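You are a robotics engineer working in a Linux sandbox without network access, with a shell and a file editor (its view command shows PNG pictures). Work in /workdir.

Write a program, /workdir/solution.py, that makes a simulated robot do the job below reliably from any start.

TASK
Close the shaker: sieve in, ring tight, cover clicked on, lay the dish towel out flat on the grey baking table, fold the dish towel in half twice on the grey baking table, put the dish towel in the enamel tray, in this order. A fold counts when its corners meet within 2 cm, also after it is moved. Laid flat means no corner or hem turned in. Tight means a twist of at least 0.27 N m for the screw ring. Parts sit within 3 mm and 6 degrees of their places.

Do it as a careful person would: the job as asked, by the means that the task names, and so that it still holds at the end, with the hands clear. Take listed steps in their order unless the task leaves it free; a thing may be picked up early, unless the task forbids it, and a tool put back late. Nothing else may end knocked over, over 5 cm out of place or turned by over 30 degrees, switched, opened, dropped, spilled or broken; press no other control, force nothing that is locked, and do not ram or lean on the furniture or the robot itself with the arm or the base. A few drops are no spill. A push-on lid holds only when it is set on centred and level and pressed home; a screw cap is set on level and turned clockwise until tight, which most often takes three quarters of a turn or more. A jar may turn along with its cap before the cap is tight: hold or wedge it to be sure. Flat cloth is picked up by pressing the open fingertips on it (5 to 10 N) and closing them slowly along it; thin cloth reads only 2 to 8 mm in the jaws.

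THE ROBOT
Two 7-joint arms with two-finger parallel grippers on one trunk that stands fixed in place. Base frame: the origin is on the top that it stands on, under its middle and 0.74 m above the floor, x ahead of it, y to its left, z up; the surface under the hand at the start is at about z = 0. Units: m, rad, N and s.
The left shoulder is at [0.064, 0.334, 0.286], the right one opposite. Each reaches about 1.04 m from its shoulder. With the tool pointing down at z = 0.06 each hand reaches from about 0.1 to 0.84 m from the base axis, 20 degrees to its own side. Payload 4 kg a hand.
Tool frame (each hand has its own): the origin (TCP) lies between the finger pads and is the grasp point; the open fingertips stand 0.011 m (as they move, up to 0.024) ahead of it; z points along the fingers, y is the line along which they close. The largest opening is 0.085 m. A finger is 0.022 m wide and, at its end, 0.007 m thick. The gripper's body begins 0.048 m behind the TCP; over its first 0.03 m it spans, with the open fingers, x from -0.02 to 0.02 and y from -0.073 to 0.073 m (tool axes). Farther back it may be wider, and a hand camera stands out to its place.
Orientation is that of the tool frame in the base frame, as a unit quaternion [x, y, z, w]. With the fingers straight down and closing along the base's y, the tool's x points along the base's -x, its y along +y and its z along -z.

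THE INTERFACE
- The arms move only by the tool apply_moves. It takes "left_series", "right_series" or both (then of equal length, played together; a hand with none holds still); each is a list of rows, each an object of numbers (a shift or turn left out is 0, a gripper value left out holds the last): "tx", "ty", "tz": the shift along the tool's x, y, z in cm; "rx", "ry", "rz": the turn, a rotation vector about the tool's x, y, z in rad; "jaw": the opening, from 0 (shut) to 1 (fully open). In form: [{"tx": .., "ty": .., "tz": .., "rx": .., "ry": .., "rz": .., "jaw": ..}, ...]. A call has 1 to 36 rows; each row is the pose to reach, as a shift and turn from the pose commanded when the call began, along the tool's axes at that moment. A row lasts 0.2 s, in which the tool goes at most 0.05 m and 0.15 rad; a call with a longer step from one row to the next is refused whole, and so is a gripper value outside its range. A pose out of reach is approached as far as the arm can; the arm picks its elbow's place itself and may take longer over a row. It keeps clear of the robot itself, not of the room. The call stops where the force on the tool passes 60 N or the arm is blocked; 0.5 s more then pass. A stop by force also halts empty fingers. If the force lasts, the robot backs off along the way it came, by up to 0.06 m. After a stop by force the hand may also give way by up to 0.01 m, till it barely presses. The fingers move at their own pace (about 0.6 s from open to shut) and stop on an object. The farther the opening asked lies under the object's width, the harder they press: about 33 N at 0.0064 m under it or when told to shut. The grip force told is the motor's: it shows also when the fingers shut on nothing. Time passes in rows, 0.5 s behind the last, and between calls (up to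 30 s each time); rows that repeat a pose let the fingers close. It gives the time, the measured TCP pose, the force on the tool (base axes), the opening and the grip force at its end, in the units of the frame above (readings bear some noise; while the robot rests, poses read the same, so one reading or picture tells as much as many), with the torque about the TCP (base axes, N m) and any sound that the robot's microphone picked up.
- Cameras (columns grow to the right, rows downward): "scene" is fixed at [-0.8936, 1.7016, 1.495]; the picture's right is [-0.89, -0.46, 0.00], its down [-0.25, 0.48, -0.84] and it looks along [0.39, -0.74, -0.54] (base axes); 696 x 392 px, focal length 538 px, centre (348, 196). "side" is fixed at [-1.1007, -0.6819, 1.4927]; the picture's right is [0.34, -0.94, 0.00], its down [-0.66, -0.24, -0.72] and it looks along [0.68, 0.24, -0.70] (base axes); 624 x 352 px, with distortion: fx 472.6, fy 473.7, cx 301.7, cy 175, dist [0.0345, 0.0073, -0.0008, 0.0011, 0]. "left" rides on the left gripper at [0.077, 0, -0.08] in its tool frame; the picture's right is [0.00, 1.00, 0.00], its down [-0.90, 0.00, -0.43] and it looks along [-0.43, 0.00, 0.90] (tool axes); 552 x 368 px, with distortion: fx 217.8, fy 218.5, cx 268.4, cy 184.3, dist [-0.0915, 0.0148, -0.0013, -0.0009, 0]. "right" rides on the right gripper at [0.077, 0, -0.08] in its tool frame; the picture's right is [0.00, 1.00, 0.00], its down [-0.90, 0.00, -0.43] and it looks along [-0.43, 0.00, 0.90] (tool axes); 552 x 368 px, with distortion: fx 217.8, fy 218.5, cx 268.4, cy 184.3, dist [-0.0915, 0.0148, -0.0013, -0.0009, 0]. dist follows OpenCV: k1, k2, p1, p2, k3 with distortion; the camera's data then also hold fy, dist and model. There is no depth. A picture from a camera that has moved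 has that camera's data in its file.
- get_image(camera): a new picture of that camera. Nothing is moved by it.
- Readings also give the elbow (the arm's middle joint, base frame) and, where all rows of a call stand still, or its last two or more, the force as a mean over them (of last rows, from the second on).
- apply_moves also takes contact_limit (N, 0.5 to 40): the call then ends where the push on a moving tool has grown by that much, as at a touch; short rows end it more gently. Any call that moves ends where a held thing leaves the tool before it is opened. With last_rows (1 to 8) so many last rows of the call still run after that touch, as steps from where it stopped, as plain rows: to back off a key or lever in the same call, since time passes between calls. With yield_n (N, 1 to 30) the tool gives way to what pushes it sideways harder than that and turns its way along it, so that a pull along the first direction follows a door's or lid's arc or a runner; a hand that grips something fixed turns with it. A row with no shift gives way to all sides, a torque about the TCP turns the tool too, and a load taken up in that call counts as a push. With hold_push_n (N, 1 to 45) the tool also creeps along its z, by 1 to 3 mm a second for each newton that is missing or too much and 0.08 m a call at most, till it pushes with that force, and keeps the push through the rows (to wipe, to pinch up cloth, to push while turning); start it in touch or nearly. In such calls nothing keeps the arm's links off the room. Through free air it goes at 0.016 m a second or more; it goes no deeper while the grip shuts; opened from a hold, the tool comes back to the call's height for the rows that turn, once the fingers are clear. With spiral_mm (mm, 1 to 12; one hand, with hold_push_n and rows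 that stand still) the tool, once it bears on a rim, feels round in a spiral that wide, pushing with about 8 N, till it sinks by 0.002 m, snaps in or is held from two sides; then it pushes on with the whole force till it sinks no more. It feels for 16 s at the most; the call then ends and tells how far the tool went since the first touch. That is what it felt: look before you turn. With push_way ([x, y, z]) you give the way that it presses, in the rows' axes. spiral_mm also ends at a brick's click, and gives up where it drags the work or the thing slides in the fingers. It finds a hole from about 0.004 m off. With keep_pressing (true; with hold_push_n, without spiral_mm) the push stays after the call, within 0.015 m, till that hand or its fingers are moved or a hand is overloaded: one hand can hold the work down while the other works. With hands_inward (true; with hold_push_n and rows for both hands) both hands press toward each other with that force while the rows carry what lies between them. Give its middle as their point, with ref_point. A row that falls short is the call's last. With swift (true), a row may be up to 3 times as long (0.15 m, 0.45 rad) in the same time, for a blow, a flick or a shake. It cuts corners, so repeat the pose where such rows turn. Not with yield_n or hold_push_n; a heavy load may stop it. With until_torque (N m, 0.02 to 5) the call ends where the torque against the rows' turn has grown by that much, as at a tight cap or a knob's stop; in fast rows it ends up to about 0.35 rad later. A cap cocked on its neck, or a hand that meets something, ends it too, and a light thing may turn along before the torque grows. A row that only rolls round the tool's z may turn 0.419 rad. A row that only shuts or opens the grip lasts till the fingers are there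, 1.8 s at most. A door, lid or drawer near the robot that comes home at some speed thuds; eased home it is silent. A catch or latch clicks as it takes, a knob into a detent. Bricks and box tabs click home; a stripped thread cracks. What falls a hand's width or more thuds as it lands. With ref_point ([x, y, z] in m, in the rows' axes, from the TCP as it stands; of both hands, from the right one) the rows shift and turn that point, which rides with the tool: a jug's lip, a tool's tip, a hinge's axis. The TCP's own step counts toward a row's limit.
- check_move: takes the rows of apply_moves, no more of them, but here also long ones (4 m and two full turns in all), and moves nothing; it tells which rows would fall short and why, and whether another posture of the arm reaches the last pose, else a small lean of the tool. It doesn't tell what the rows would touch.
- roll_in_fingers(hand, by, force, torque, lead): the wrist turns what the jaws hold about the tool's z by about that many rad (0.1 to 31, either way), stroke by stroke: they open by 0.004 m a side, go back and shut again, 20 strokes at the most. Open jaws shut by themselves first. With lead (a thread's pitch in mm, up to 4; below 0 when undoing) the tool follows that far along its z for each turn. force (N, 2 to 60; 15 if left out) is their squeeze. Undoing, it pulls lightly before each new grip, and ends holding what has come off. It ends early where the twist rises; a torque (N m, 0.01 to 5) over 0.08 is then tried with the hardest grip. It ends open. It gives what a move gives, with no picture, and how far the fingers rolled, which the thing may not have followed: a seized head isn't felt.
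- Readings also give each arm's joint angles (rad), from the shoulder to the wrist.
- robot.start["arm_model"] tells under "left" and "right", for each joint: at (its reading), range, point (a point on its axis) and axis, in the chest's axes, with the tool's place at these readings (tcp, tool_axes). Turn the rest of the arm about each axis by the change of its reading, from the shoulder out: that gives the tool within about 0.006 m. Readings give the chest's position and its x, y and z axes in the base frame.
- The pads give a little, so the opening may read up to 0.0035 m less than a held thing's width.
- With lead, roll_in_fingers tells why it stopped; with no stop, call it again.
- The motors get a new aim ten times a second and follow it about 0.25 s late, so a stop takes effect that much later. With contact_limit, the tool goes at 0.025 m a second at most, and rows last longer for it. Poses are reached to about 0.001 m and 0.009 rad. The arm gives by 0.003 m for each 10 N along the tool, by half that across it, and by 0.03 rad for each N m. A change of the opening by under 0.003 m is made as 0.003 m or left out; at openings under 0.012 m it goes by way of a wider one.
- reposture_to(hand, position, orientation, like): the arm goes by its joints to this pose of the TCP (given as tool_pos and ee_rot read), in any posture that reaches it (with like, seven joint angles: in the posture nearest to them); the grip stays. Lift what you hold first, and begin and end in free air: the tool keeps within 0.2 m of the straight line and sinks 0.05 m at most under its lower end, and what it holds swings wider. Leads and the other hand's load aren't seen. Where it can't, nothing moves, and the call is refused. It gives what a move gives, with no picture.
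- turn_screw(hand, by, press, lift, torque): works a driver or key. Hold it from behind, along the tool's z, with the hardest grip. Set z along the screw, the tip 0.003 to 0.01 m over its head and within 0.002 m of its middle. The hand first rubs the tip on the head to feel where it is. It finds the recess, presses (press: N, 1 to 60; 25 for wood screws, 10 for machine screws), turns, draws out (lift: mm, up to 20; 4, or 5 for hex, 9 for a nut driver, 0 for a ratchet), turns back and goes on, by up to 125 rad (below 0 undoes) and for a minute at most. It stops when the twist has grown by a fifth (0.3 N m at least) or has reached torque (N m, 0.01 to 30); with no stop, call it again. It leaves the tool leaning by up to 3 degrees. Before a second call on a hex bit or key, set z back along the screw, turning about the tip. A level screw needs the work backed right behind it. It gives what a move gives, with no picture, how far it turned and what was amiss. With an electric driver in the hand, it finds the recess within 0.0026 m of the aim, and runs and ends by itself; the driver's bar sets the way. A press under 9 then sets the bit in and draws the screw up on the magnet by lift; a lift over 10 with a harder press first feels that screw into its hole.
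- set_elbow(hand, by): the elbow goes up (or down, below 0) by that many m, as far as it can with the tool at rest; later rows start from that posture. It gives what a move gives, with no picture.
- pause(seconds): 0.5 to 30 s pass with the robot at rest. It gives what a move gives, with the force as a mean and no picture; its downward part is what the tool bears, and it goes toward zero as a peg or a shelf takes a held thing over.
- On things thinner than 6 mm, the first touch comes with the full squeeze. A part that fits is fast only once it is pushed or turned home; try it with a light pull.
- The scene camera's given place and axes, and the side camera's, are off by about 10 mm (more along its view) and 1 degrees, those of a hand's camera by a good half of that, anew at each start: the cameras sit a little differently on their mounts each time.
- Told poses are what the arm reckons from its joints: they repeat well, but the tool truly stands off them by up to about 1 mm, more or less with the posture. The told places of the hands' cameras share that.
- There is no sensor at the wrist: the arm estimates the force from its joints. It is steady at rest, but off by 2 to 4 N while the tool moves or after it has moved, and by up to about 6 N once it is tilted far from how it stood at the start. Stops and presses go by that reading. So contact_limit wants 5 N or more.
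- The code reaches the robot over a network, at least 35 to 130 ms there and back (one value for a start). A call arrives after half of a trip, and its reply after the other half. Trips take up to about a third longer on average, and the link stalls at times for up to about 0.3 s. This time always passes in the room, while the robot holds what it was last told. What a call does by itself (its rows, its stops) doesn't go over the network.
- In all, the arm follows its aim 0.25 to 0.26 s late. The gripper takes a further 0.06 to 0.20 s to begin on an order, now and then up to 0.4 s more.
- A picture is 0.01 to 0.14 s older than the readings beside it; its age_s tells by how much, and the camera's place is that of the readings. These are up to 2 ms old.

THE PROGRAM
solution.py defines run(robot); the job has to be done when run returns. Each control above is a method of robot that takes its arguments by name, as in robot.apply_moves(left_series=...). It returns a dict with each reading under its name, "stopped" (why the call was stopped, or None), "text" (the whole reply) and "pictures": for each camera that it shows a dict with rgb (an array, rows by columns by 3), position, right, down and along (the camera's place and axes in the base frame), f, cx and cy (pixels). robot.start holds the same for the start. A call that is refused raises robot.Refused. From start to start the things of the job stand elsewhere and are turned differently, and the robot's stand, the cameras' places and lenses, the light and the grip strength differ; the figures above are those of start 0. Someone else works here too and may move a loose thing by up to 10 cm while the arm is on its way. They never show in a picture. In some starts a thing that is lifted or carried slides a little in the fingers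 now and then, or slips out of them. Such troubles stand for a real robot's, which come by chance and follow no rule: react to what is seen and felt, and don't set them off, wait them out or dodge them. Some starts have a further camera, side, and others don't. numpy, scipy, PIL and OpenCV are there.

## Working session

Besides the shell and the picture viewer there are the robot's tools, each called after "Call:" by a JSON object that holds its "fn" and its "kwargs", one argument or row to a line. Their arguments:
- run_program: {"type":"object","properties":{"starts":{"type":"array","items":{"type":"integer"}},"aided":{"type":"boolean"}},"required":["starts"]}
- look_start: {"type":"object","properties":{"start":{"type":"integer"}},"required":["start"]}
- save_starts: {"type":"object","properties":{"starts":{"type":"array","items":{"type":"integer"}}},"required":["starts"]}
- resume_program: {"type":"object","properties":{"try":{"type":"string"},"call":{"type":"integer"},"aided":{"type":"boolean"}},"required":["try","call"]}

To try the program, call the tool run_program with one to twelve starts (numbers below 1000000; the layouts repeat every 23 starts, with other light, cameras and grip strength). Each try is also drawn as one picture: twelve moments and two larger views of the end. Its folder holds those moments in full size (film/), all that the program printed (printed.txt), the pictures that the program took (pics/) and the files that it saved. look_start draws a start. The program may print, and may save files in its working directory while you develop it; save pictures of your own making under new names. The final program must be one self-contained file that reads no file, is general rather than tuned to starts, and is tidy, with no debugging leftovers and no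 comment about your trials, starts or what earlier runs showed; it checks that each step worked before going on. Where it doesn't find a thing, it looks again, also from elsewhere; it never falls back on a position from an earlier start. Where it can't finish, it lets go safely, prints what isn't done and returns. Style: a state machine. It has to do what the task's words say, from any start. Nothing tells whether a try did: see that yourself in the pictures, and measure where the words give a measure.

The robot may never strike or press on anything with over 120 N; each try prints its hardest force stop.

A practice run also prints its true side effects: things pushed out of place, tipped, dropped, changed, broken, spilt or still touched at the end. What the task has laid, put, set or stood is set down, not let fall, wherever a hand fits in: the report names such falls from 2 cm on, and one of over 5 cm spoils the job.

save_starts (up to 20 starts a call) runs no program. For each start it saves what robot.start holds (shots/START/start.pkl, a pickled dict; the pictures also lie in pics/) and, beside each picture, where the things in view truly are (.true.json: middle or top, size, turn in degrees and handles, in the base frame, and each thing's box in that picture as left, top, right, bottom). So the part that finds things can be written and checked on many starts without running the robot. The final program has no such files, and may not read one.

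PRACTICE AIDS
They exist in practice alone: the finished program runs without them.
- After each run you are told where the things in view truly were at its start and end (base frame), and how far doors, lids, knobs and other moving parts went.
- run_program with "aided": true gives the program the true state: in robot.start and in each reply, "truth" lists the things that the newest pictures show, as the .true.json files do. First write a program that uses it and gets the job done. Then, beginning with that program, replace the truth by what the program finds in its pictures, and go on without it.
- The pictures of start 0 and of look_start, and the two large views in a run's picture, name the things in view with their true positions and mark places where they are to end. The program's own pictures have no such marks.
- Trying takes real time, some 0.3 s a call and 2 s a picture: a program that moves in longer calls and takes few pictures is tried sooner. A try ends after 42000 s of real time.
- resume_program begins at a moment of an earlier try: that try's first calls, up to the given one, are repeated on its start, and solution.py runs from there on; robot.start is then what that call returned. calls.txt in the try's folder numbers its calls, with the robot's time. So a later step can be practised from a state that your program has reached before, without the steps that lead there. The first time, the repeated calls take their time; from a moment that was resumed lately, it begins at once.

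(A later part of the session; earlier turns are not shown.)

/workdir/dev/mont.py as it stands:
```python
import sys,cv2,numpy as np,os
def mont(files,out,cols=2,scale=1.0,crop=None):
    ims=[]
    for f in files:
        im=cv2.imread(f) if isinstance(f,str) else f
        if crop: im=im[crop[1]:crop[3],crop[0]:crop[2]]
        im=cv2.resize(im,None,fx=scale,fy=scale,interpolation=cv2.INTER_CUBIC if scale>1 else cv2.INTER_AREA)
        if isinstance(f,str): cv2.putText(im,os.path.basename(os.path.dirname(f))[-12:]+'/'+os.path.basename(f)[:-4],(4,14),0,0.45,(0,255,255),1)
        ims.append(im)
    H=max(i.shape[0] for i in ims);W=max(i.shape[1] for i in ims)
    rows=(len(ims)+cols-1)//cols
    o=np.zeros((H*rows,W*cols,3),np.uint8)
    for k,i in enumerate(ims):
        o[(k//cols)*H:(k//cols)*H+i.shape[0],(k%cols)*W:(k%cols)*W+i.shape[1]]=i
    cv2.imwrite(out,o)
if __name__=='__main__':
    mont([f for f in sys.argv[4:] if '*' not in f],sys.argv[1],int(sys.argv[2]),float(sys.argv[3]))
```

```bash
cd /workdir; ls runs | tail -60 | tr '\n' ' '; echo; python3 dev/diff.py $(ls -d runs/09[0-9]_* runs/10[0-9]_* runs/11*_* 2>/dev/null) 2>&1 | cut -c1-260; ls /tmp | grep src_ | tr '\n' ' '
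```

```text
079_start4 080_start4 081_start4 082_start4 083_start4 084_start4 085_start4 086_start4 087_start4 088_start4 089_start4 090_start4 091_start4 092_start4 093_start4 094_start4 095_start4 096_start4 097_start4 098_start4 099_start4 100_start100 100_start102 100_start107 100_start109 100_start113 100_start120 101_start200 101_start201 101_start202 101_start203 101_start204 101_start205 101_start206 101_start207 101_start208 101_start209 101_start210 101_start211 102_start211 103_start211 104_start211 105_start211 106_start211 107_start211 108_start211 109_start211 110_start211 111_start200 111_start201 111_start202 111_start203 111_start204 111_start205 111_start206 111_start207 111_start208 111_start209 111_start210 111_start211 

090_start4 init short far -2 near 7 | shut far -2 near 6 (moved 25 30)| closed far -3 near 10 (moved 33 30)| apex far 3 near 13, inner -13| landed far 1 near 34, inner -10|
091_start4 init short far -2 near 7 | shut far -2 near 10 (moved 24 29)| closed far -1 near 10 (moved 35 14)| apex far 4 near 22, inner -36| landed far 2 near 25, inner -28|
092_start4 init short far -2 near 7 | shut far -2 near 6 (moved 14 16)| closed far -2 near 8 (moved 17 21)| apex far 2 near 9, inner -4| landed far 3 near 15, inner 2|
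094_start4 init short far -2 near 7 | shut far -3 near 7 (moved 13 19)| closed far -2 near 11 (moved 16 26)| apex far 4 near 15, inner -12| landed far 4 near 32, inner 1| survey far 5 near 32, inner 1|
095_start4 init short far -2 near 7 | shut far -3 near 6 (moved 13 16)| closed far -2 near 14 (moved 17 28)| apex far 9 near 9, inner -17| landed far 7 near 29, inner -6| survey far 6 near 29, inner -6|
096_start4 init short far -2 near 7 | shut far -3 near 7 (moved 13 17)| closed far -2 near 9 (moved 18 23)| apex far 5 near 14, inner -4| landed far 3 near 33, inner 2| survey far 4 near 33, inner 3|
097_start4 init short far -2 near 7 | shut far -3 near 7 (moved 13 18)| closed far -3 near 10 (moved 16 23)| apex far 2 near 12, inner -3| landed far 2 near 19, inner 0| survey far 3 near 20, inner 0|
098_start4 init short far -2 near 7 | shut far -3 near 6 (moved 12 16)| closed far -2 near 6 (moved 16 17)| apex far 6 near 11, inner 0| landed far 6 near 20, inner 3| survey far 5 near 20, inner 2|
099_start4 init short far -2 near 7 | shut far -3 near 7 (moved 14 15)| closed far -2 near 6 (moved 18 15)| apex far 5 near 9, inner 0| landed far 4 near 14, inner 2| survey far 3 near 14, inner 2|
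100_start100 init short far 12 near -18 | shut far 12 near -17 (moved 14 17)| closed far 12 near -18 (moved 16 17)| apex far 13 near -2, inner 10| landed far 14 near -1, inner 16| survey far 14 near -1, inner 16|
100_start107 init short far -18 near 18 | shut far -18 near 17 (moved 13 18)| closed far -17 near 17 (moved 20 16)| apex far -4 near 10, inner -8| landed far -13 near 26, inner -14| survey far -13 near 27, inner -15| 
100_start107 init short far -16 near 6 | shut far -15 near 5 (moved 15 17)| closed far -15 near 4 (moved 15 17)| apex far -7 near 10, inner -17| landed far -8 near 28, inner -16| survey far -8 near 28, inner -16|
100_start109 init short far -23 near 12 | shut far -22 near 11 (moved 16 20)| closed far -19 near 11 (moved 20 18)| apex far -10 near 10, inner -16| landed far -14 near 15, inner -19| survey far -14 near 15, inner -19|
100_start120 init short far -18 near 10 | shut far -18 near 9 (moved 14 18)| closed far -15 near 11 (moved 18 25)| apex far 6 near 18, inner -16| landed far -5 near 22, inner -20| survey far -6 near 22, inner -20|
101_start201 init short far -7 near 10 | shut far -7 near 10 (moved 17 19)| closed far -5 near 10 (moved 22 21)| apex far 3 near 6, inner -5| landed far 2 near 10, inner -3| survey far 3 near 11, inner -3|
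101_start202 init short far 5 near -3 | shut far 6 near -3 (moved 16 16)| closed far 5 near 21 (moved 19 39)| apex far 22 near 23, inner 6| landed far 18 near 27, inner 7| survey far 17 near 28, inner 6|
101_start205 init short far 4 near 3 | shut far 4 near 3 (moved 17 19)| closed far 3 near 6 (moved 18 21)| survey far -2 near 5, inner -9|
101_start206 init short far -5 near 8 | shut far -6 near 8 (moved 15 17)| closed far -3 near 15 (moved 20 33)| apex far 9 near 16, inner -5| landed far 5 near 19, inner -2| survey far 5 near 19, inner -2|
101_start208 init short far -5 near 7 | shut far -5 near 8 (moved 13 19)| closed far -2 near 7 (moved 20 17)| apex far 7 near 12, inner -3| landed far 7 near 17, inner 0| survey far 7 near 17, inner 0|
101_start210 init short far 4 near -1 | shut far 9 near -1 (moved 14 19)| closed far 13 near 0 (moved 17 21)| survey far 5 near 6, inner -1| 
101_start210 init short far 7 near -1 | shut far 7 near -1 (moved 16 18)| closed far 7 near -2 (moved 19 15)| apex far 12 near 2, inner 5| landed far 15 near 6, inner 4| survey far 15 near 6, inner 4|
101_start211 init short far -6 near 15 | shut far -7 near 15 (moved 15 18)| closed far -4 near 20 (moved 21 33)| survey far -1 near 4, inner -4|
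102_start211 init short far -6 near 15 | shut far -6 near 14 (moved 3 -2)|
103_start211 init short far -6 near 15 | shut far -6 near 15 (moved 0 0)| down far -5 near 13 (moved 5 2)| shut far 5 near 18 (moved 23 21)| level far 4 near 26 (moved 65 83)| apex far 20 near 27, inner 1| landed far 19 near 37, inner 5| survey far 20 near 38,
105_start211 init short far -6 near 15 | shut far -3 near 18 (moved 20 30)| closed far -3 near 17 (moved 20 29)| apex far 8 near 21, inner 1| landed far 8 near 26, inner 2| survey far 8 near 26, inner 2|
106_start211 init short far -6 near 15 | shut far -6 near 15 (moved 19 25)| closed far -5 near 21 (moved 20 33)|
110_start211 init short far 8 near 2 | shut far 8 near 1 (moved 12 18)| closed far 12 near 1 (moved 16 18)| apex far 27 near 25, inner 0| landed far 77 near -41, inner 120| survey far 77 near -41, inner 120|
111_start200 init short far 0 near 2 | shut far 1 near 2 (moved 15 18)| closed far 0 near 1 (moved 16 18)| survey far -2 near -3, inner -5|
111_start201 init short far 12 near -11 | shut far 12 near -11 (moved 17 16)| closed far 12 near 1 (moved 16 17)| shut far 30 near 7 (moved 41 35)| apex far 40 near 38, inner 0| landed far 114 near -53, inner 168| survey far 113 near -53, inner 167|
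111_start202 init short far 2 near -4 | shut far 4 near -4 (moved 15 17)| closed far 7 near -1 (moved 18 16)| shut far 3 near 3 (moved 33 33)| apex far 14 near 30, inner -23| landed far 19 near 38, inner -17| survey far 18 near 38, inner -17| 
111_start202 init short far 5 near 5 | shut far 4 near 1 (moved 15 11)| closed far 7 near 2 (moved 19 12)| shut far 12 near 3 (moved 38 30)| apex far 25 near 7, inner 18| landed far 20 near 4, inner 21| survey far 20 near 3, inner 22|
111_start204 init short far -4 near -14 | shut far -3 near -13 (moved 15 17)| closed far -2 near -2 (moved 18 20)| shut far 1 near 4 (moved 26 39)| survey far -2 near 28, inner -35|
111_start205 init short far -2 near 3 | shut far -2 near 3 (moved 15 16)| closed far -1 near 3 (moved 17 16)| shut far -2 near 2 (moved 16 15)| apex far 8 near 3, inner 3| landed far 3 near 8, inner 3| survey far 3 near 8, inner 3|
111_start206 init short far 2 near -5 | shut far 2 near -4 (moved 14 19)| closed far 2 near -4 (moved 20 16)| shut far 1 near -4 (moved 17 16)| apex far 8 near 11, inner -5| landed far 11 near 50, inner 3| survey far 11 near 49, inner 4|
111_start207 init short far -9 near -6 | shut far -7 near 3 (moved 11 18)| closed far -6 near 8 (moved 14 19)| shut far 4 near 11 (moved 35 37)| apex far 18 near 24, inner -10| landed far 25 near 26, inner 1| survey far 25 near 27, inner 1|
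111_start208 init short far 4 near -5 | shut far 10 near 2 (moved 14 17)| closed far 16 near 2 (moved 17 15)| shut far 29 near 17 (moved 34 34)| survey far 17 near 8, inner -4|
111_start209 init short far 2 near 4 | shut far 3 near 3 (moved 16 18)| closed far 2 near 3 (moved 17 19)| shut far 1 near 6 (moved 38 40)| survey far -1 near 1, inner -15| 
111_start209 init short far 5 near -5 | shut far 11 near 1 (moved 13 21)| closed far 15 near 5 (moved 15 19)| shut far 17 near 12 (moved 32 38)| apex far 23 near 11, inner 18| landed far 18 near 17, inner 15| survey far 18 near 16, inner 15|
111_start210 init short far -2 near -4 | shut far -1 near -2 (moved 16 17)| closed far -2 near -3 (moved 17 15)| shut far -2 near -4 (moved 17 14)| apex far 6 near 0, inner -3| landed far 9 near 4, inner 5| survey far 9 near 4, inner 6|
111_start211 init short far -1 near -2 | shut far 4 near 2 (moved 14 18)| closed far 10 near 6 (moved 17 19)| shut far 16 near 10 (moved 33 38)| apex far 27 near 13, inner 22| landed far 26 near 32, inner 22| survey far 25 near 32, inner 22|
src_067 src_068 src_075 src_078 src_086 src_093 src_095 src_100 src_101 src_111 
```

```bash
cd /workdir; for d in $(ls -d runs/09[0-9]_* runs/10[0-9]_* runs/11*_*); do awk -v d=$d '/^CENTRED/{p=1; s=d} p && /apply/{ l=""; for(i=1;i<=NF;i++){ if($i ~ /^w0/){l=l" "substr($i,4)"/"$(i+1)}; if ($i ~ /^0\.[0-9]+\]$/ && $(i+1) ~ /^F/ && z==""){z=$i}}; if (l!=last) s=s" |z"substr(z,3,4) l; last=l; z=""} p && (/GAPS apex/||/FAILED/||/AGAIN/){print s; p=0}' $d/log.txt; done | cut -c1-230
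```

```text
runs/090_start4 |z0783 0819/g0 0824/g0 |z0254 0269/g1 0259/g1 |z028] 0264/g0 0256/g0 |z0321 0264/g0 0288/g0 |z0321 0040/g36 0040/g35 |z2049 0040/g35 0040/g35
runs/091_start4 |z0797 0760/g0 0765/g0 |z0257 0211/g1 0208/g2 |z0274 0208/g0 0200/g0 |z0276 0040/g35 0035/g36 |z2051 0040/g35 0040/g35
runs/092_start4 |z0852 0520/g0 0525/g0 |z0256 0216/g1 0216/g1 |z0279 0211/g0 0211/g0 |z0321 0211/g0 0208/g0 |z0321 0035/g36 0035/g35 |z2059 0032/g35 0032/g35
runs/094_start4 |z0852 0520/g0 0525/g0 |z0259 0224/g1 0203/g1 |z0275 0216/g0 0200/g0 |z0328 0216/g0 0227/g0 |z0328 0032/g35 0035/g35 |z1995 0032/g35 0032/g35
runs/095_start4 |z0849 0520/g0 0525/g0 |z0258 0216/g1 0221/g1 |z0288 0216/g0 0216/g0 |z0329 0035/g35 0035/g35 |z1939 0032/g35 0032/g35
runs/096_start4 |z0856 0520/g0 0525/g0 |z0257 0216/g1 0224/g1 |z0276 0211/g0 0216/g0 |z0277 0040/g35 0045/g35 |z2001 0040/g35 0029/g35
runs/097_start4 |z0854 0520/g0 0525/g0 |z0259 0224/g1 0216/g1 |z0268 0216/g0 0211/g0 |z0327 0032/g35 0035/g36 |z2055 0032/g35 0032/g35
runs/098_start4 |z0851 0520/g0 0525/g0 |z0256 0221/g1 0224/g1 |z027] 0216/g0 0216/g0 |z033] 0032/g35 0035/g36 |z2045 0032/g35 0035/g35
runs/099_start4 |z0854 0520/g0 0525/g0 |z0259 0221/g1 0221/g0 |z0279 0216/g0 0216/g0 |z0334 0035/g36 0040/g36 |z2049 0032/g35 0040/g35
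runs/100_start100 |z086] 0521/g0 0521/g0 |z0264 0209/g1 0223/g1 |z0289 0204/g0 0221/g0 |z0289 0041/g34 0048/g34 |z2064 0036/g35 0043/g34
runs/100_start107 |z0858 0521/g0 0521/g0 |z0258 0225/g2 0216/g0 |z0281 0221/g0 0212/g0 |z029] 0036/g5 0040/g38 |z2048 0036/g5 0040/g37
runs/100_start107 |z0857 0521/g0 0521/g0 |z0258 0216/g1 0212/g0 |z0285 0212/g0 0208/g0 |z0335 0032/g37 0036/g38 |z2054 0032/g37 0036/g37
runs/100_start109 |z0855 0524/g0 0521/g0 |z0258 0213/g1 0220/g1 |z0278 0209/g0 0217/g0 |z0283 0034/g39 0034/g10 |z2054 0034/g39 0034/g9
runs/100_start120 |z085] 0522/g0 0522/g0 |z026] 0203/g1 0220/g1 |z0294 0231/g0 0217/g0 |z0294 0035/g42 0046/g13 |z2049 0035/g42 0028/g5
runs/101_start201 |z086] 0525/g0 0522/g0 |z0258 0211/g0 0211/g1 |z0295 0207/g0 0211/g0 |z0295 0037/g41 0037/g13 |z2055 0037/g41 0030/g10
runs/101_start202 |z0853 0521/g0 0521/g0 |z0261 0208/g1 0229/g2 |z0284 0199/g0 0221/g0 |z0284 0036/g35 0036/g5 |z2057 0036/g34 0032/g5
runs/101_start205 |z0855 0525/g0 0525/g0 |z0259 0208/g0 0221/g1 |z0303 0208/g0 0215/g0 |z0301 0036/g39 0023/g9 |z03] 0502/g0 0502/g0
runs/101_start206 |z0849 0520/g0 0525/g0 |z0263 0208/g1 0225/g1 |z0293 0208/g0 0220/g0 |z0294 0035/g42 0035/g41 |z2044 0040/g42 0035/g42
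runs/101_start208 |z085] 0524/g0 0524/g0 |z0256 0224/g1 0212/g1 |z0286 0220/g0 0208/g0 |z0334 0032/g36 0036/g36 |z2051 0032/g37 0036/g37
runs/101_start210 |z0854 0522/g0 0522/g0 |z0252 0224/g1 0220/g3 |z0271 0220/g0 0213/g0 |z0272 0038/g30 0028/g5 |z0272 0497/g0 0500/g0
runs/101_start210 |z0861 0525/g0 0525/g0 |z0253 0217/g2 0220/g2 |z0287 0206/g0 0213/g0 |z0333 0035/g31 0032/g30 |z2046 0035/g30 0032/g30
runs/101_start211 |z0858 0519/g0 0519/g0 |z026] 0212/g0 0220/g3 |z0298 0212/g0 0212/g0 |z0298 0035/g35 0023/g36 |z0297 0505/g0 0499/g0
runs/103_start211 |z0535 0000/g29 |z0269 0000/g28 |z0863 0461/g0 |z0263 0035/g35 |z0504 0000/g28 |z0614 0505/g0 |z0299 0084/g33 |z1097 0035/g35 0032/g14 |z208] 0035/g35 0032/g15
runs/105_start211 |z2799 0519/g0 |z0854 0519/g0 0519/g0 |z0261 0049/g8 0043/g9 |z0338 0049/g7 0041/g8 |z2052 0049/g7 0041/g9
runs/110_start211 |z0861 0519/g0 0519/g0 |z0261 0220/g1 0203/g1 |z0281 0215/g0 0200/g0 |z0322 0035/g35 0029/g8 |z2019 0029/g35 0029/g9
runs/111_start200 |z0851 0523/g0 0523/g0 |z0259 0223/g2 0221/g0 |z0289 0216/g0 0216/g0 |z0335 0031/g40 0036/g39 |z0345 0499/g0 0497/g0
runs/111_start201 |z0848 0525/g0 0525/g0 |z0257 0204/g2 0215/g1 |z0272 0200/g0 0211/g0 |z0331 0229/g0 0211/g0 |z0332 0019/g41 0019/g41
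runs/111_start202 |z0863 0521/g0 0521/g0 |z026] 0229/g3 0216/g1 |z0279 0221/g0 0212/g0 |z0345 0027/g34 0023/g34
runs/111_start202 |z0861 0521/g0 0525/g0 |z0261 0212/g2 0212/g2 |z0286 0208/g0 0204/g0 |z0343 0204/g0 0204/g0 |z0347 0040/g8 0023/g35
runs/111_start204 |z0851 0525/g0 0518/g0 |z0258 0227/g2 0208/g2 |z0278 0221/g0 0205/g0 |z0337 0013/g32 0029/g9
runs/111_start205 |z0859 0525/g0 0525/g0 |z026] 0215/g2 0221/g0 |z0298 0211/g0 0215/g0 |z0341 0026/g39 0043/g39
runs/111_start206 |z0854 0525/g0 0520/g0 |z026] 0215/g2 0225/g1 |z0285 0213/g0 0220/g0 |z0341 0027/g41 0035/g41
runs/111_start207 |z0851 0521/g0 0521/g0 |z0261 0211/g2 0215/g2 |z0292 0208/g0 0211/g0 |z0347 0020/g43 0020/g42
runs/111_start208 |z0853 0520/g0 0524/g0 |z0257 0224/g2 0220/g2 |z029] 0216/g0 0212/g0 |z0375 0024/g36 0020/g36
runs/111_start209 |z0856 0524/g0 0524/g0 |z0262 0216/g1 0220/g1 |z0291 0212/g0 0216/g0 |z0347 0020/g42 0028/g42
runs/111_start209 |z0857 0524/g0 0524/g0 |z0261 0216/g2 0216/g2 |z0292 0212/g0 0212/g0 |z0346 0024/g43 0020/g42
runs/111_start210 |z0851 0522/g0 0525/g0 |z0251 0213/g1 0213/g2 |z0276 0206/g0 0203/g0 |z0335 0028/g30 0046/g31
runs/111_start211 |z085] 0525/g0 0525/g0 |z026] 0223/g1 0215/g1 |z0293 0220/g0 0212/g0 |z0343 0023/g36 0020/g36
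```

```bash
cd /workdir; ls runs/111_start207 | tr '\n' ' ' | cut -c1-1500; echo; ls runs/101_start208 | tr '\n' ' ' | cut -c1-1500; echo; grep -n -A14 "def grip_line" /tmp/src_101/f_towel.py; grep -n -A12 "def snap" src/*.py; awk '/^CENTRED/{p=1} p' runs/101_start208/log.txt | head -20 | cut -c1-200;  awk '/^CENTRED/{p=1} p' runs/111_start207/log.txt | head -20 | cut -c1-200
```

```text
calls.txt film film.png log.txt p006r.pkl p006r.png p008map.png p008r.pkl p008r.png p012r.pkl p012rshut.png p016l.pkl p016lhang.png p018l.pkl p018l.png p018map.png p022l.pkl p022lshut.png p033l.pkl p033l.png p034map.png p034r.pkl p034r.png p039l.pkl p039lshut.png p043r.pkl p043rhang.png p045map.png p045r.pkl p045r.png p049r.pkl p049rshut.png p053l.pkl p053ltaut.png p055l.pkl p055llaid.png p056r.pkl p056rlaid.png p060l.pkl p060l.png p061map.png p061r.pkl p061r.png p067l.pkl p067lshut.png p068r.pkl p068rshut.png p072l.pkl p072ltaut.png p074l.pkl p074llaid.png p075r.pkl p075rlaid.png p080l.pkl p080l.png p081map.png p081r.pkl p081r.png p090l.pkl p090l.png p091r.pkl p091r.png p093l.pkl p093l.png p094r.pkl p094r.png p102l.pkl p102l.png p103r.pkl p103r.png p105l.pkl p105l.png p106r.pkl p106r.png p109l.pkl p109l.png p110r.pkl p110r.png p112l.pkl p112l.png p113r.pkl p113r.png p115l.pkl p115l.png p116map.png p116r.pkl p116r.png p120l.pkl p120lshut.png p121r.pkl p121rshut.png p125l.pkl p125ltaut.png p127l.pkl p127llaid.png p128r.pkl p128rlaid.png p133l.pkl p133l.png p134map.png p134r.pkl p134r.png p136l.pkl p136l.png p137r.pkl p137r.png p139l.pkl p139l.png p140r.pkl p140r.png p148r.pkl p148r.png p150r.pkl p150r.png p153l.pkl p153l.png p154r.pkl p154r.png p156l.pkl p156l.png p157r.pkl p157r.png p163l.pkl p163l.png p165l.pkl p165l.png p172l.pkl p172l.png p174l.pkl p174l.png p176l.pkl p176l.png p177map.png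 p177r.pkl p177r.png p182l.pkl p182lshut.png p183r.pkl p183rshut.png p187l.pkl p187lt

calls.txt film film.png log.txt p002l.pkl p002l.png p004r.pkl p004r.png p007r.pkl p007r.png p010r.pkl p010r.png p013r.pkl p013r.png p018l.pkl p018l.png p021l.pkl p021l.png p024r.pkl p024r.png p030r.pkl p030r.png p032map.png p032r.pkl p032r.png p036r.pkl p036rshut.png p040l.pkl p040lhang.png p042l.pkl p042l.png p042map.png p046l.pkl p046lshut.png p053l.pkl p053lshut.png p059r.pkl p059rhang.png p061map.png p061r.pkl p061r.png p065r.pkl p065rshut.png p069l.pkl p069ltaut.png p071l.pkl p071llaid.png p072r.pkl p072rlaid.png p076l.pkl p076l.png p077map.png p077r.pkl p077r.png p083r.pkl p083rshut.png p087l.pkl p087lhang.png p089l.pkl p089l.png p089map.png p093l.pkl p093lshut.png p099r.pkl p099rhang.png p101map.png p101r.pkl p101r.png p105r.pkl p105rshut.png p109l.pkl p109ltaut.png p111l.pkl p111llaid.png p112r.pkl p112rlaid.png p116l.pkl p116l.png p117map.png p117r.pkl p117r.png p123l.pkl p123lshut.png p124r.pkl p124rshut.png p128l.pkl p128ltaut.png p130l.pkl p130llaid.png p131r.pkl p131rlaid.png p136l.pkl p136l.png p137map.png p137r.pkl p137r.png p144r.pkl p144rwiped.png p147l.pkl p147l.png p148map.png p148r.pkl p148r.png p150l.pkl p150l.png p151r.pkl p151r.png p153l.pkl p153l.png p154r.pkl p154r.png p162r.pkl p162r.png p164r.pkl p164r.png p172r.pkl p172r.png p174r.pkl p174r.png p182r.pkl p182r.png p184r.pkl p184r.png p187l.pkl p187l.png p188r.pkl p188r.png p190l.pkl p190l.png p191r.pkl p191r.png p197r.pkl p197r.png p199r.pkl p199r.png p201l.pkl p201l.png p202map.png p202r.pkl p202r

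386:    def grip_line(self, ends, insets, axes, width, clearance, until=0.0):
387-        """Pinch the towel up across a line, near both its ends; the jaws are pressed down `until` that opening."""
388-        outs = {h: unit(ends[h] - ends[OTHER[h]]) for h in HANDS}
389-        say('LINE', mm(ends['left']), mm(ends['right']))  # DEV
390-        self.pinch({h: (ends[h] - outs[h] * inset, axes[h], outs[h]) for h, inset in zip(HANDS, insets)},
391-                   width, 10, clearance, until=until)
392-        self.arms.leave({h: to(self.arms.place(h) + Z * 0.008) for h in HANDS})
393-        self.arms.leave({**{h: to(width=0) for h in HANDS}, 'rows': 4})
394-        snap(self.eyes, 'closed')  # DEV
395-
396-    def centred(self, ends, axes, width):
397-        """The ends of the upper layer's middle line, from close by.
398-
399-        At the crease it lies halfway between the edges. At the hems, where the lower layer may stick out, a stripe shows it.
400-        """
CENTRED [[452, 141, 0], [451, -102, 0]] [1.0, 0.7, -0.2, 2.9]
LINE [451, 141, 0] [448, -102, 0]
313 apply t=528.7(2) l [0.4521, 0.1243, 0.085] F[0.7, 1.5, 3.6] w0.0524 g0 r [0.449, -0.0693, 0.0859] F[-2.2, -0.3, 1.5] w0.0524 g0
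314 apply t=529.8(8) l [0.451, 0.1235, 0.0255] F[0.4, -1.2, 2.7] w0.0524 g0 r [0.4482, -0.0699, 0.024] F[0.3, -1.7, 2.5] w0.0524 g0
315 apply t=532.6(45) l [0.4526, 0.1232, 0.0256] F[0.0, 0.6, 11.5] w0.0224 g1 r [0.4506, -0.0689, 0.0269] F[2.0, 1.9, 9.8] w0.0212 g1
GAPS shut (613 -101 7) (608 -99 3) (296 -95 1) (304 -98 1) 01:6 32:8 03:309 12:312 02:317 13:304 0.47
318 apply t=533.9(16) l [0.4516, 0.1243, 0.0286] F[-0.2, 1.8, 0.4] w0.0220 g0 r [0.4486, -0.07, 0.0298] F[-1.2, 0.3, 1.3] w0.0208 g0
    | stopped in row 1 (left hand): the held thing left the tool; the commanded pose is now the measured one
319 apply t=534.7(15) l [0.4519, 0.1232, 0.0335] F[1.2, -2.5, 0.1] w0.0220 g0 r [0.4508, -0.0694, 0.0353] F[0.2, 0.4, 1.4] w0.0208 g0
320 apply t=536.8(50) l [0.4518, 0.1232, 0.0334] F[1.1, -2.2, 0.1] w0.0032 g36 r [0.4507, -0.0694, 0.0351] F[0.2, 0.4, 1.3] w0.0036 g36
GAPS closed (606 -102 8) (604 -99 2) (295 -94 1) (302 -98 1) 01:6 32:8 03:304 12:309 02:311 13:302 0.46
323 apply t=542.2(68) l [0.3168, 0.1793, 0.2051] F[1.2, -1.4, -0.1] w0.0032 g37 r [0.5074, 0.1975, 0.2048] F[-0.3, -2.0, 1.0] w0.0036 g37
GAPS apex (536 222 26) (531 220 19) (534 207 16) (538 197 28) 01:8 32:16 03:25 12:13 02:18 13:25 0.06
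325 apply t=545.6(41) l [0.3467, -0.1142, 0.0278] F[1.2, 0.7, -0.1] w0.0032 g36 r [0.5385, -0.0991, 0.0256] F[-1.4, 1.8, 0.1] w0.0032 g36
GAPS landed (551 77 14) (547 84 6) (547 84 4) (555 67 4) 01:11 32:18 03:14 12:2 02:12 13:18 0.26
327 apply t=546.7(10) l [0.3463, -0.1153, 0.0362] F[2.6, -1.2, -1.9] w0.0252 g0 r [0.5376, -0.1001, 0.0326] F[-2.1, 1.5, -0.7] w0.0252 g0
328 apply t=548.3(10) l [0.3478, -0.1439, 0.0966] F[1.4, 0.1, -1.2] w0.0252 g0 r [0.5416, -0.1334, 0.0917] F[-2.1, 0.5, -0.6] w0.0252 g0
STATE find tray call 328 t 548.3
329 apply t=552.3(11) l [0.4902, 0.1798, 0.2805] F[0.7, -1.2, 0.7] w0.0848 g0 r [0.2019, -0.6311, 0.3109] F[-1.4, 0.9, 2.2] w0.0852 g0
330 pic p330r
CENTRED [[453, 140, 0], [446, -101, 0]] [2.3, 6.0, 3.3, 6.7]
LINE [451, 140, 0] [443, -101, 0]
257 apply t=399.5(2) l [0.4508, 0.1238, 0.0851] F[-0.5, 0.3, 2.1] w0.0521 g0 r [0.4444, -0.0714, 0.0848] F[0.0, -2.4, 0.5] w0.0521 g0
258 apply t=400.5(4) l [0.4507, 0.1228, 0.025] F[1.4, 0.7, 1.0] w0.0521 g0 r [0.4438, -0.0715, 0.0249] F[-0.1, -0.6, 0.4] w0.0521 g0
259 apply t=403.5(43) l [0.4512, 0.1216, 0.0261] F[-1.3, -1.2, 10.6] w0.0211 g2 r [0.4468, -0.0687, 0.026] F[0.5, -1.1, 9.6] w0.0215 g2
GAPS shut (604 -99 11) (597 -80 1) (289 -86 1) (292 -90 1) 01:22 32:5 03:312 12:308 02:315 13:305 0.47
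262 apply t=404.8(11) l [0.4501, 0.1236, 0.0292] F[0.5, 0.4, 0.1] w0.0208 g0 r [0.4436, -0.0705, 0.0277] F[0.8, 0.3, -0.8] w0.0211 g0
263 apply t=405.4(5) l [0.451, 0.1224, 0.0334] F[0.6, 0.4, 0.2] w0.0208 g0 r [0.4459, -0.0685, 0.0333] F[0.2, -1.1, -0.9] w0.0211 g0
    | stopped in row 1 (right hand): the held thing left the tool; the commanded pose is now the measured one
264 apply t=406.2(5) l [0.4508, 0.1214, 0.0343] F[0.6, 1.5, -0.3] w0.0208 g0 r [0.4469, -0.0689, 0.0337] F[-0.7, -0.5, -1.3] w0.0211 g0
265 apply t=408.4(25) l [0.4509, 0.1213, 0.0347] F[1.0, 1.2, 0.7] w0.0020 g43 r [0.4469, -0.0689, 0.0338] F[-0.6, -0.4, -1.4] w0.0020 g42
GAPS closed (601 -97 10) (595 -79 1) (285 -85 1) (293 -91 1) 01:21 32:10 03:308 12:310 02:316 13:302 0.46
AGAIN ['left', 'right']
268 apply t=410.1(11) l [0.4511, 0.1214, 0.0337] F[0.6, 0.2, 0.3] w0.0399 g0 r [0.4469, -0.0689, 0.0337] F[-0.7, -0.6, -1.4] w0.0399 g0
269 apply t=411.2(5) l [0.4511, 0.1212, 0.0945] F[1.0, -0.1, -0.2] w0.0399 g0 r [0.4469, -0.0688, 0.094] F[0.6, -1.0, 0.0] w0.0399 g0
270 apply t=412.0(1) l [0.4502, 0.1237, 0.0867] F[0.7, -1.2, 1.4] w0.0399 g0 r [0.4438, -0.0717, 0.0873] F[-0.4, -0.1, 1.2] w0.0399 g0
271 apply t=413.0(3) l [0.4503, 0.1231, 0.0267] F[1.0, -0.1, 0.8] w0.0399 g0 r [0.4439, -0.0701, 0.0265] F[-0.9, 0.4, 1.0] w0.0399 g0
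272 apply t=420.2(139) l [0.4507, 0.1221, 0.0262] F[0.6, 1.0, 9.1] w0.0036 g12 r [0.4453, -0.0693, 0.0268] F[0.3, 0.5, 11.1] w0.0036 g10
GAPS shut (580 -110 8) (584 -86 1) (300 -86 1) (311 -93 1) 01:25 32:13 03:269 12:284 02:281 13:273 0.44
275 apply t=425.5(80) l [0.3174, 0.1787, 0.2016] F[1.8, -0.7, -0.5] w0.0026 g10 r [0.5078, 0.1968, 0.1973] F[-0.2, -0.6, -0.4] w0.0036 g10
```

```bash
cd /workdir; python3 dev/mont.py /tmp/m.png 4 0.8 runs/101_start208/p316lshut.png runs/101_start208/p317rshut.png runs/101_start208/p321lclosed.png runs/101_start208/p322rclosed.png runs/111_start207/p260lshut.png runs/111_start207/p261rshut.png runs/111_start207/p266lclosed.png runs/111_start207/p267rclosed.png runs/111_start205/p235lshut.png runs/111_start205/p236rshut.png runs/111_start205/p241lclosed.png runs/111_start205/p242rclosed.png runs/111_start201/p222lshut.png runs/111_start201/p223rshut.png runs/111_start201/p228lclosed.png runs/111_start201/p229rclosed.png; ls runs/101_start208 | grep -E "p3(1|2)"|tr '\n' ' '; grep -n -B1 -A10 "def snap" src/* dev/*.py | head -40
```

```text
p311l.pkl p311l.png p312r.pkl p312r.png p316l.pkl p316lshut.png p317r.pkl p317rshut.png p321l.pkl p321lclosed.png p322r.pkl p322rclosed.png p324r.pkl p324rapex.png p326r.pkl p326rlanded.png dev/hooks.py-19-    say('GAPS',tag,' '.join('(%d %d %d)'%tuple(np.round(p*1000)) for p in c),'01:%d 32:%d 03:%d 12:%d 02:%d 13:%d'%(D(0,1),D(3,2),D(0,3),D(1,2),D(0,2),D(1,3)),t.get('lies_open'))
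dev/hooks.py:20:def snap(eyes,tag,hands=HANDS):
dev/hooks.py-21-    for h in hands:
dev/hooks.py-22-        p=eyes.arms.call('get_image',camera=h)['pictures'][h]; keep(eyes.arms,h,p,eyes.cameras.get(h),tag)
dev/hooks.py-23-    gaps(eyes.arms,tag)
dev/hooks.py-24-def lowest(arms):
dev/hooks.py-25-    t=thing(arms,'dish towel')
dev/hooks.py-26-    if not t: return 'unseen'
dev/hooks.py-27-    c=np.array(t['own_corners']); return 'true', int(c[:,2].argmin()), c[c[:,2].argmin()].tolist()
dev/hooks.py-28-def draw(arms,o):
dev/hooks.py-29-    p=o.plan; im=cv2.applyColorMap(np.clip((p.dye+0.2)*200,0,255).astype(np.uint8),cv2.COLORMAP_TURBO)
dev/hooks.py-30-    for q,tr in zip(((o.points-p.origin)*1000).astype(int),o.true): im[q[0],q[1]]=255*tr
--
dev/lib2.py-131-        T=lambda a:Rot.from_rotvec(ax*a).as_matrix()
dev/lib2.py:132:        def snap(n):
dev/lib2.py-133-            if pics:
dev/lib2.py-134-                for h in P: b.pic(h,tag+n)
dev/lib2.py-135-        b.go({h:A(P[h]+d*inset+Z*0.08,R[h],w/0.085) for h in P},{h:A(P[h]+d*inset+Z*(tip_ahead(w)+0.004)) for h in P})
dev/lib2.py-136-        b.raw(**{h+'_series':[{}]*2+[{'jaw':0.2},{'jaw':0}] for h in P},hold_push_n=7); snap('shut')
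dev/lib2.py-137-        def tip(h,s,z,a): return A(P[h]+d*s+Z*z-T(a)@R[h][:,2]*0.024,T(a)@R[h],0)
dev/lib2.py-138-        b.go({h:tip(h,inset+0.03,0.04,0) for h in P},{h:tip(h,D/2,apex,tilt/2) for h in P}); snap('apex')
dev/lib2.py-139-        b.go({h:tip(h,D-reach-0.04,0.05,tilt) for h in P},{h:tip(h,D-reach,0.014,tilt) for h in P}); snap('end')
dev/lib2.py-140-        b.go({h:A(jaw=0.25) for h in P},{h:A() for h in P}); snap('open')
dev/lib2.py-141-        b.go({h:A(b.pose(h)[0]+d*0.03+Z*0.015) for h in P},{h:A(b.pose(h)[0]+d*0.04+Z*0.08) for h in P}); snap('free')
dev/lib2.py:142:    def snap(b,n,hs=('left','right')):
dev/lib2.py-143-        for h in hs: b.pic(h,n)
dev/lib2.py-144-    def gaps(b,tag):
dev/lib2.py-145-        c=b.corners(); b.say('GAPS',tag,{f'{i}{j}':np.round((c[i]-c[j])[:2]*1000).astype(int).tolist() for i,j in((0,1),(3,2),(0,3),(1,2),(0,2),(1,3))})
dev/lib2.py-146-    def grip2(b,G,R,w,push=9,z=0.003,via=None):
dev/lib2.py-147-        "G: where the lowest corner of each pad is to touch"
dev/lib2.py-148-        Z=np.array([0,0,1.]); P={}
dev/lib2.py-149-        for h in G:
dev/lib2.py-150-            x=R[h][:,0]; low=-np.sign(x[2])*x*0.011*min(1,abs(x[2])/0.1)
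dev/lib2.py-151-            P[h]=G[h]+Z*z-R[h][:,2]*tip_ahead(w)-low
dev/lib2.py-152-        b.go(*([via] if via else []),{h:A(P[h]+Z*0.05,R[h],w/0.085) for h in G},{h:A(P[h]) for h in G})
```

View /tmp/m.png

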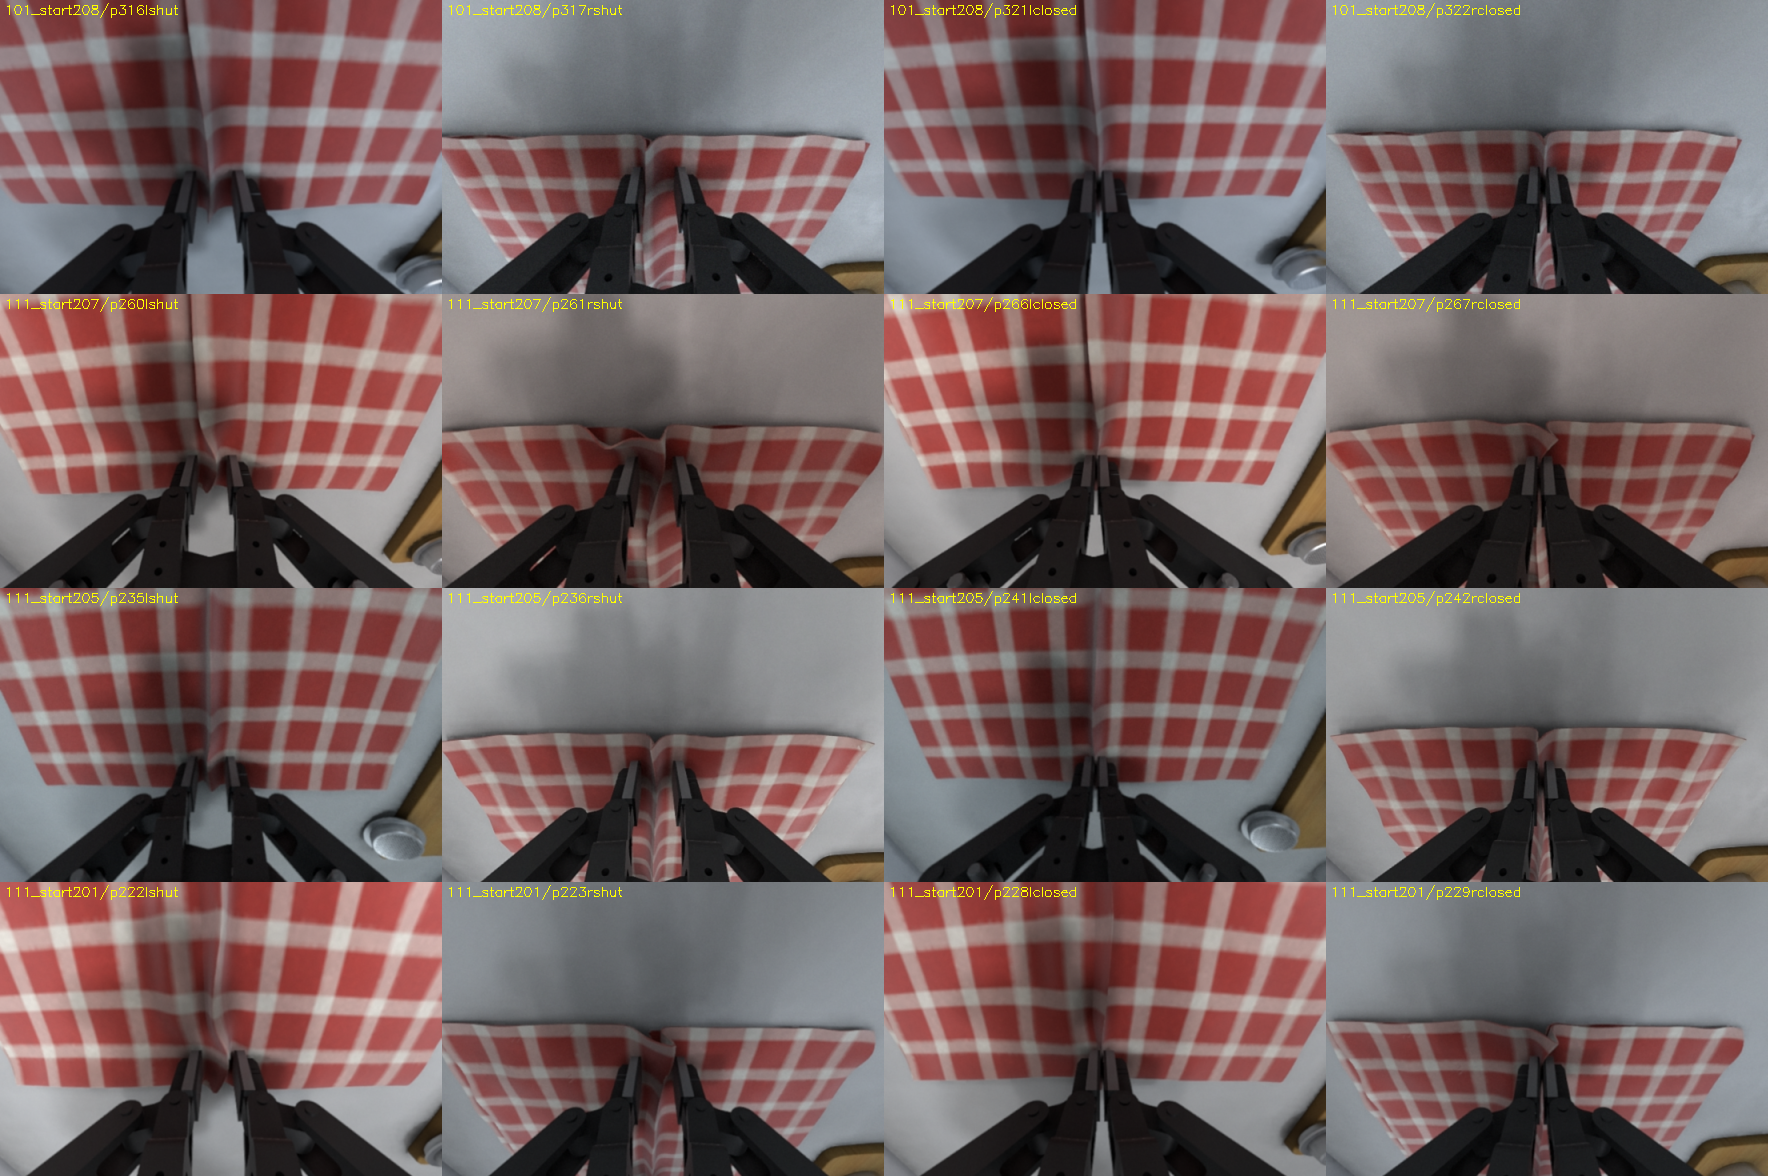

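```bash
cd /workdir; python3 dev/diff.py $(ls -d runs/07[0-9]_* runs/08[0-9]_* 2>/dev/null) 2>&1 | cut -c1-240; for d in $(ls -d runs/07[0-9]_* runs/08[0-9]_*); do awk -v d=$d '/^CENTRED/||/STATE second/{p=1; s=d} p && /apply/{ l=""; for(i=1;i<=NF;i++){ if($i ~ /^w0/){l=l" "substr($i,4)"/"$(i+1)}; if ($i ~ /^0\.[0-9]+\]$/ && $(i+1) ~ /^F/ && z==""){z=$i}}; if (l!=last) s=s" |z"substr(z,3,4) l; last=l; z=""} p && (/GAPS apex/||/FAILED/||/AGAIN/){print s; p=0}' $d/log.txt; done | cut -c1-200; for r in 105_start211; do grep -v pic runs/$r/log.txt | cut -c1-180 | head -24; done
```

```text
089_start4 init short far -2 near 7 | survey far 2 near 1, inner -3| 
089_start4 init short far -2 near 7 | shut far -1 near 7 (moved 35 35)| apex far 0 near 18, inner -14| landed far 0 near 26, inner -8| survey far 0 near 26, inner -8|
runs/075_start4 |z28] 0688/g0 |z0812 0688/g0 0688/g0 |z0263 0099/g34 0125/g33 |z036] 0045/g15 0120/g32 |z2047 0035/g35 0115/g31
runs/077_start4 |z2801 0688/g0 |z0814 0688/g0 0691/g0 |z026] 0040/g14 0120/g34 |z0304 0040/g13 0115/g33 |z0311 0317/g0 |z0345 0141/g7 |z0317 0109/g33 |z0316 0077/g21 |z205] 0040/g13 0045/g9
runs/078_start4 |z2792 0784/g0 |z0795 0784/g0 0784/g0 |z026] 0035/g36 0035/g36 |z2042 0035/g35 0035/g36
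runs/079_start4 |z0858 0464/g0 0461/g0 |z0259 0040/g32 0104/g31 |z0322 0040/g31 0032/g5 |z2141 0040/g31 0029/g5
runs/080_start4 |z0859 0403/g0 0400/g0 |z0251 0032/g10 0040/g8 |z0319 0032/g11 0035/g7 |z0319 0403/g0 0397/g0 |z2805 0851/g0 0848/g0 |z0859 0400/g0 0400/g0 |z0859 0397/g0 0400/g0 |z0265 0400/g0 0400/g
runs/081_start4 |z2795 0403/g0 |z0856 0403/g0 0397/g0 |z0254 0035/g8 0045/g15 |z0277 0035/g8 0035/g36 |z3535 0032/g7 0035/g35
runs/088_start4 |z28] 0733/g0 |z0799 0733/g0 0733/g0 |z0262 0061/g5 0080/g15 |z0307 0035/g35 0077/g14 |z2046 0032/g35 0072/g13
runs/089_start4 |z0259 0061/g19 0051/g5 |z0291 0040/g35 0051/g5 |z2051 0040/g35 0048/g5
GAPS survey (629 -98 2) (623 -98 1) (278 -96 1) (293 -100 3) 01:6 32:15 03:336 12:345 02:351 13:330 0.5
CENTRED
2 apply t=248.5(11) l [0.4714, 0.153, 0.2799] F[-1.3, 3.1, 0.8] w0.0519 g0
3 apply t=252.7(13) l [0.4515, 0.125, 0.0854] F[0.3, 0.9, 1.7] w0.0519 g0 r [0.4567, -0.0807, 0.0868] F[0.1, 0.6, -1.3] w0.0519 g0
4 apply t=253.7(5) l [0.4524, 0.125, 0.024] F[-1.0, 0.0, 1.6] w0.0519 g0 r [0.4577, -0.0798, 0.0249] F[-1.0, -0.1, -0.9] w0.0519 g0
5 apply t=261.3(112) l [0.4523, 0.1235, 0.0261] F[-1.8, -0.6, 10.3] w0.0049 g8 r [0.4578, -0.078, 0.0274] F[-0.7, 1.2, 10.4] w0.0043 g9
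GAPS shut (609 -99 3) (606 -99 1) (305 -100 1) (323 -103 3) 01:3 32:18 03:286 12:301 02:304 13:283 0.44
8 apply t=263.3(26) l [0.4519, 0.1244, 0.0338] F[-1.7, -0.2, 1.5] w0.0049 g7 r [0.4558, -0.0789, 0.0339] F[-1.2, 1.7, -1.4] w0.0041 g8
GAPS closed (609 -99 3) (606 -99 1) (305 -100 1) (322 -103 3) 01:3 32:17 03:287 12:301 02:304 13:284 0.44
10 apply t=268.4(70) l [0.3108, 0.1794, 0.2052] F[1.0, 1.0, 0.7] w0.0049 g7 r [0.5121, 0.1974, 0.205] F[-0.9, 0.0, -1.1] w0.0041 g9
GAPS apex (533 217 29) (534 200 21) (535 198 22) (539 194 43) 01:18 32:21 03:27 12:2 02:20 13:23 0.05
12 apply t=272.0(51) l [0.3405, -0.1152, 0.0281] F[2.1, -0.3, 2.8] w0.0049 g8 r [0.5453, -0.1001, 0.0255] F[-0.8, 2.0, 0.5] w0.0041 g8
GAPS landed (551 73 7) (551 81 6) (550 79 4) (559 53 1) 01:8 32:27 03:22 12:3 02:6 13:29 0.26
14 apply t=273.2(11) l [0.3399, -0.1144, 0.0356] F[0.8, -0.6, 1.8] w0.0249 g0 r [0.5434, -0.0991, 0.0323] F[1.1, 0.6, 0.7] w0.0249 g0
15 apply t=275.6(13) l [0.3432, -0.144, 0.0966] F[-0.4, 0.2, 1.8] w0.0249 g0 r [0.5461, -0.133, 0.0917] F[-0.5, 0.4, -0.4] w0.0249 g0
GAPS survey (551 73 7) (551 81 5) (550 79 4) (559 53 1) 01:8 32:27 03:22 12:2 02:6 13:29 0.26
```

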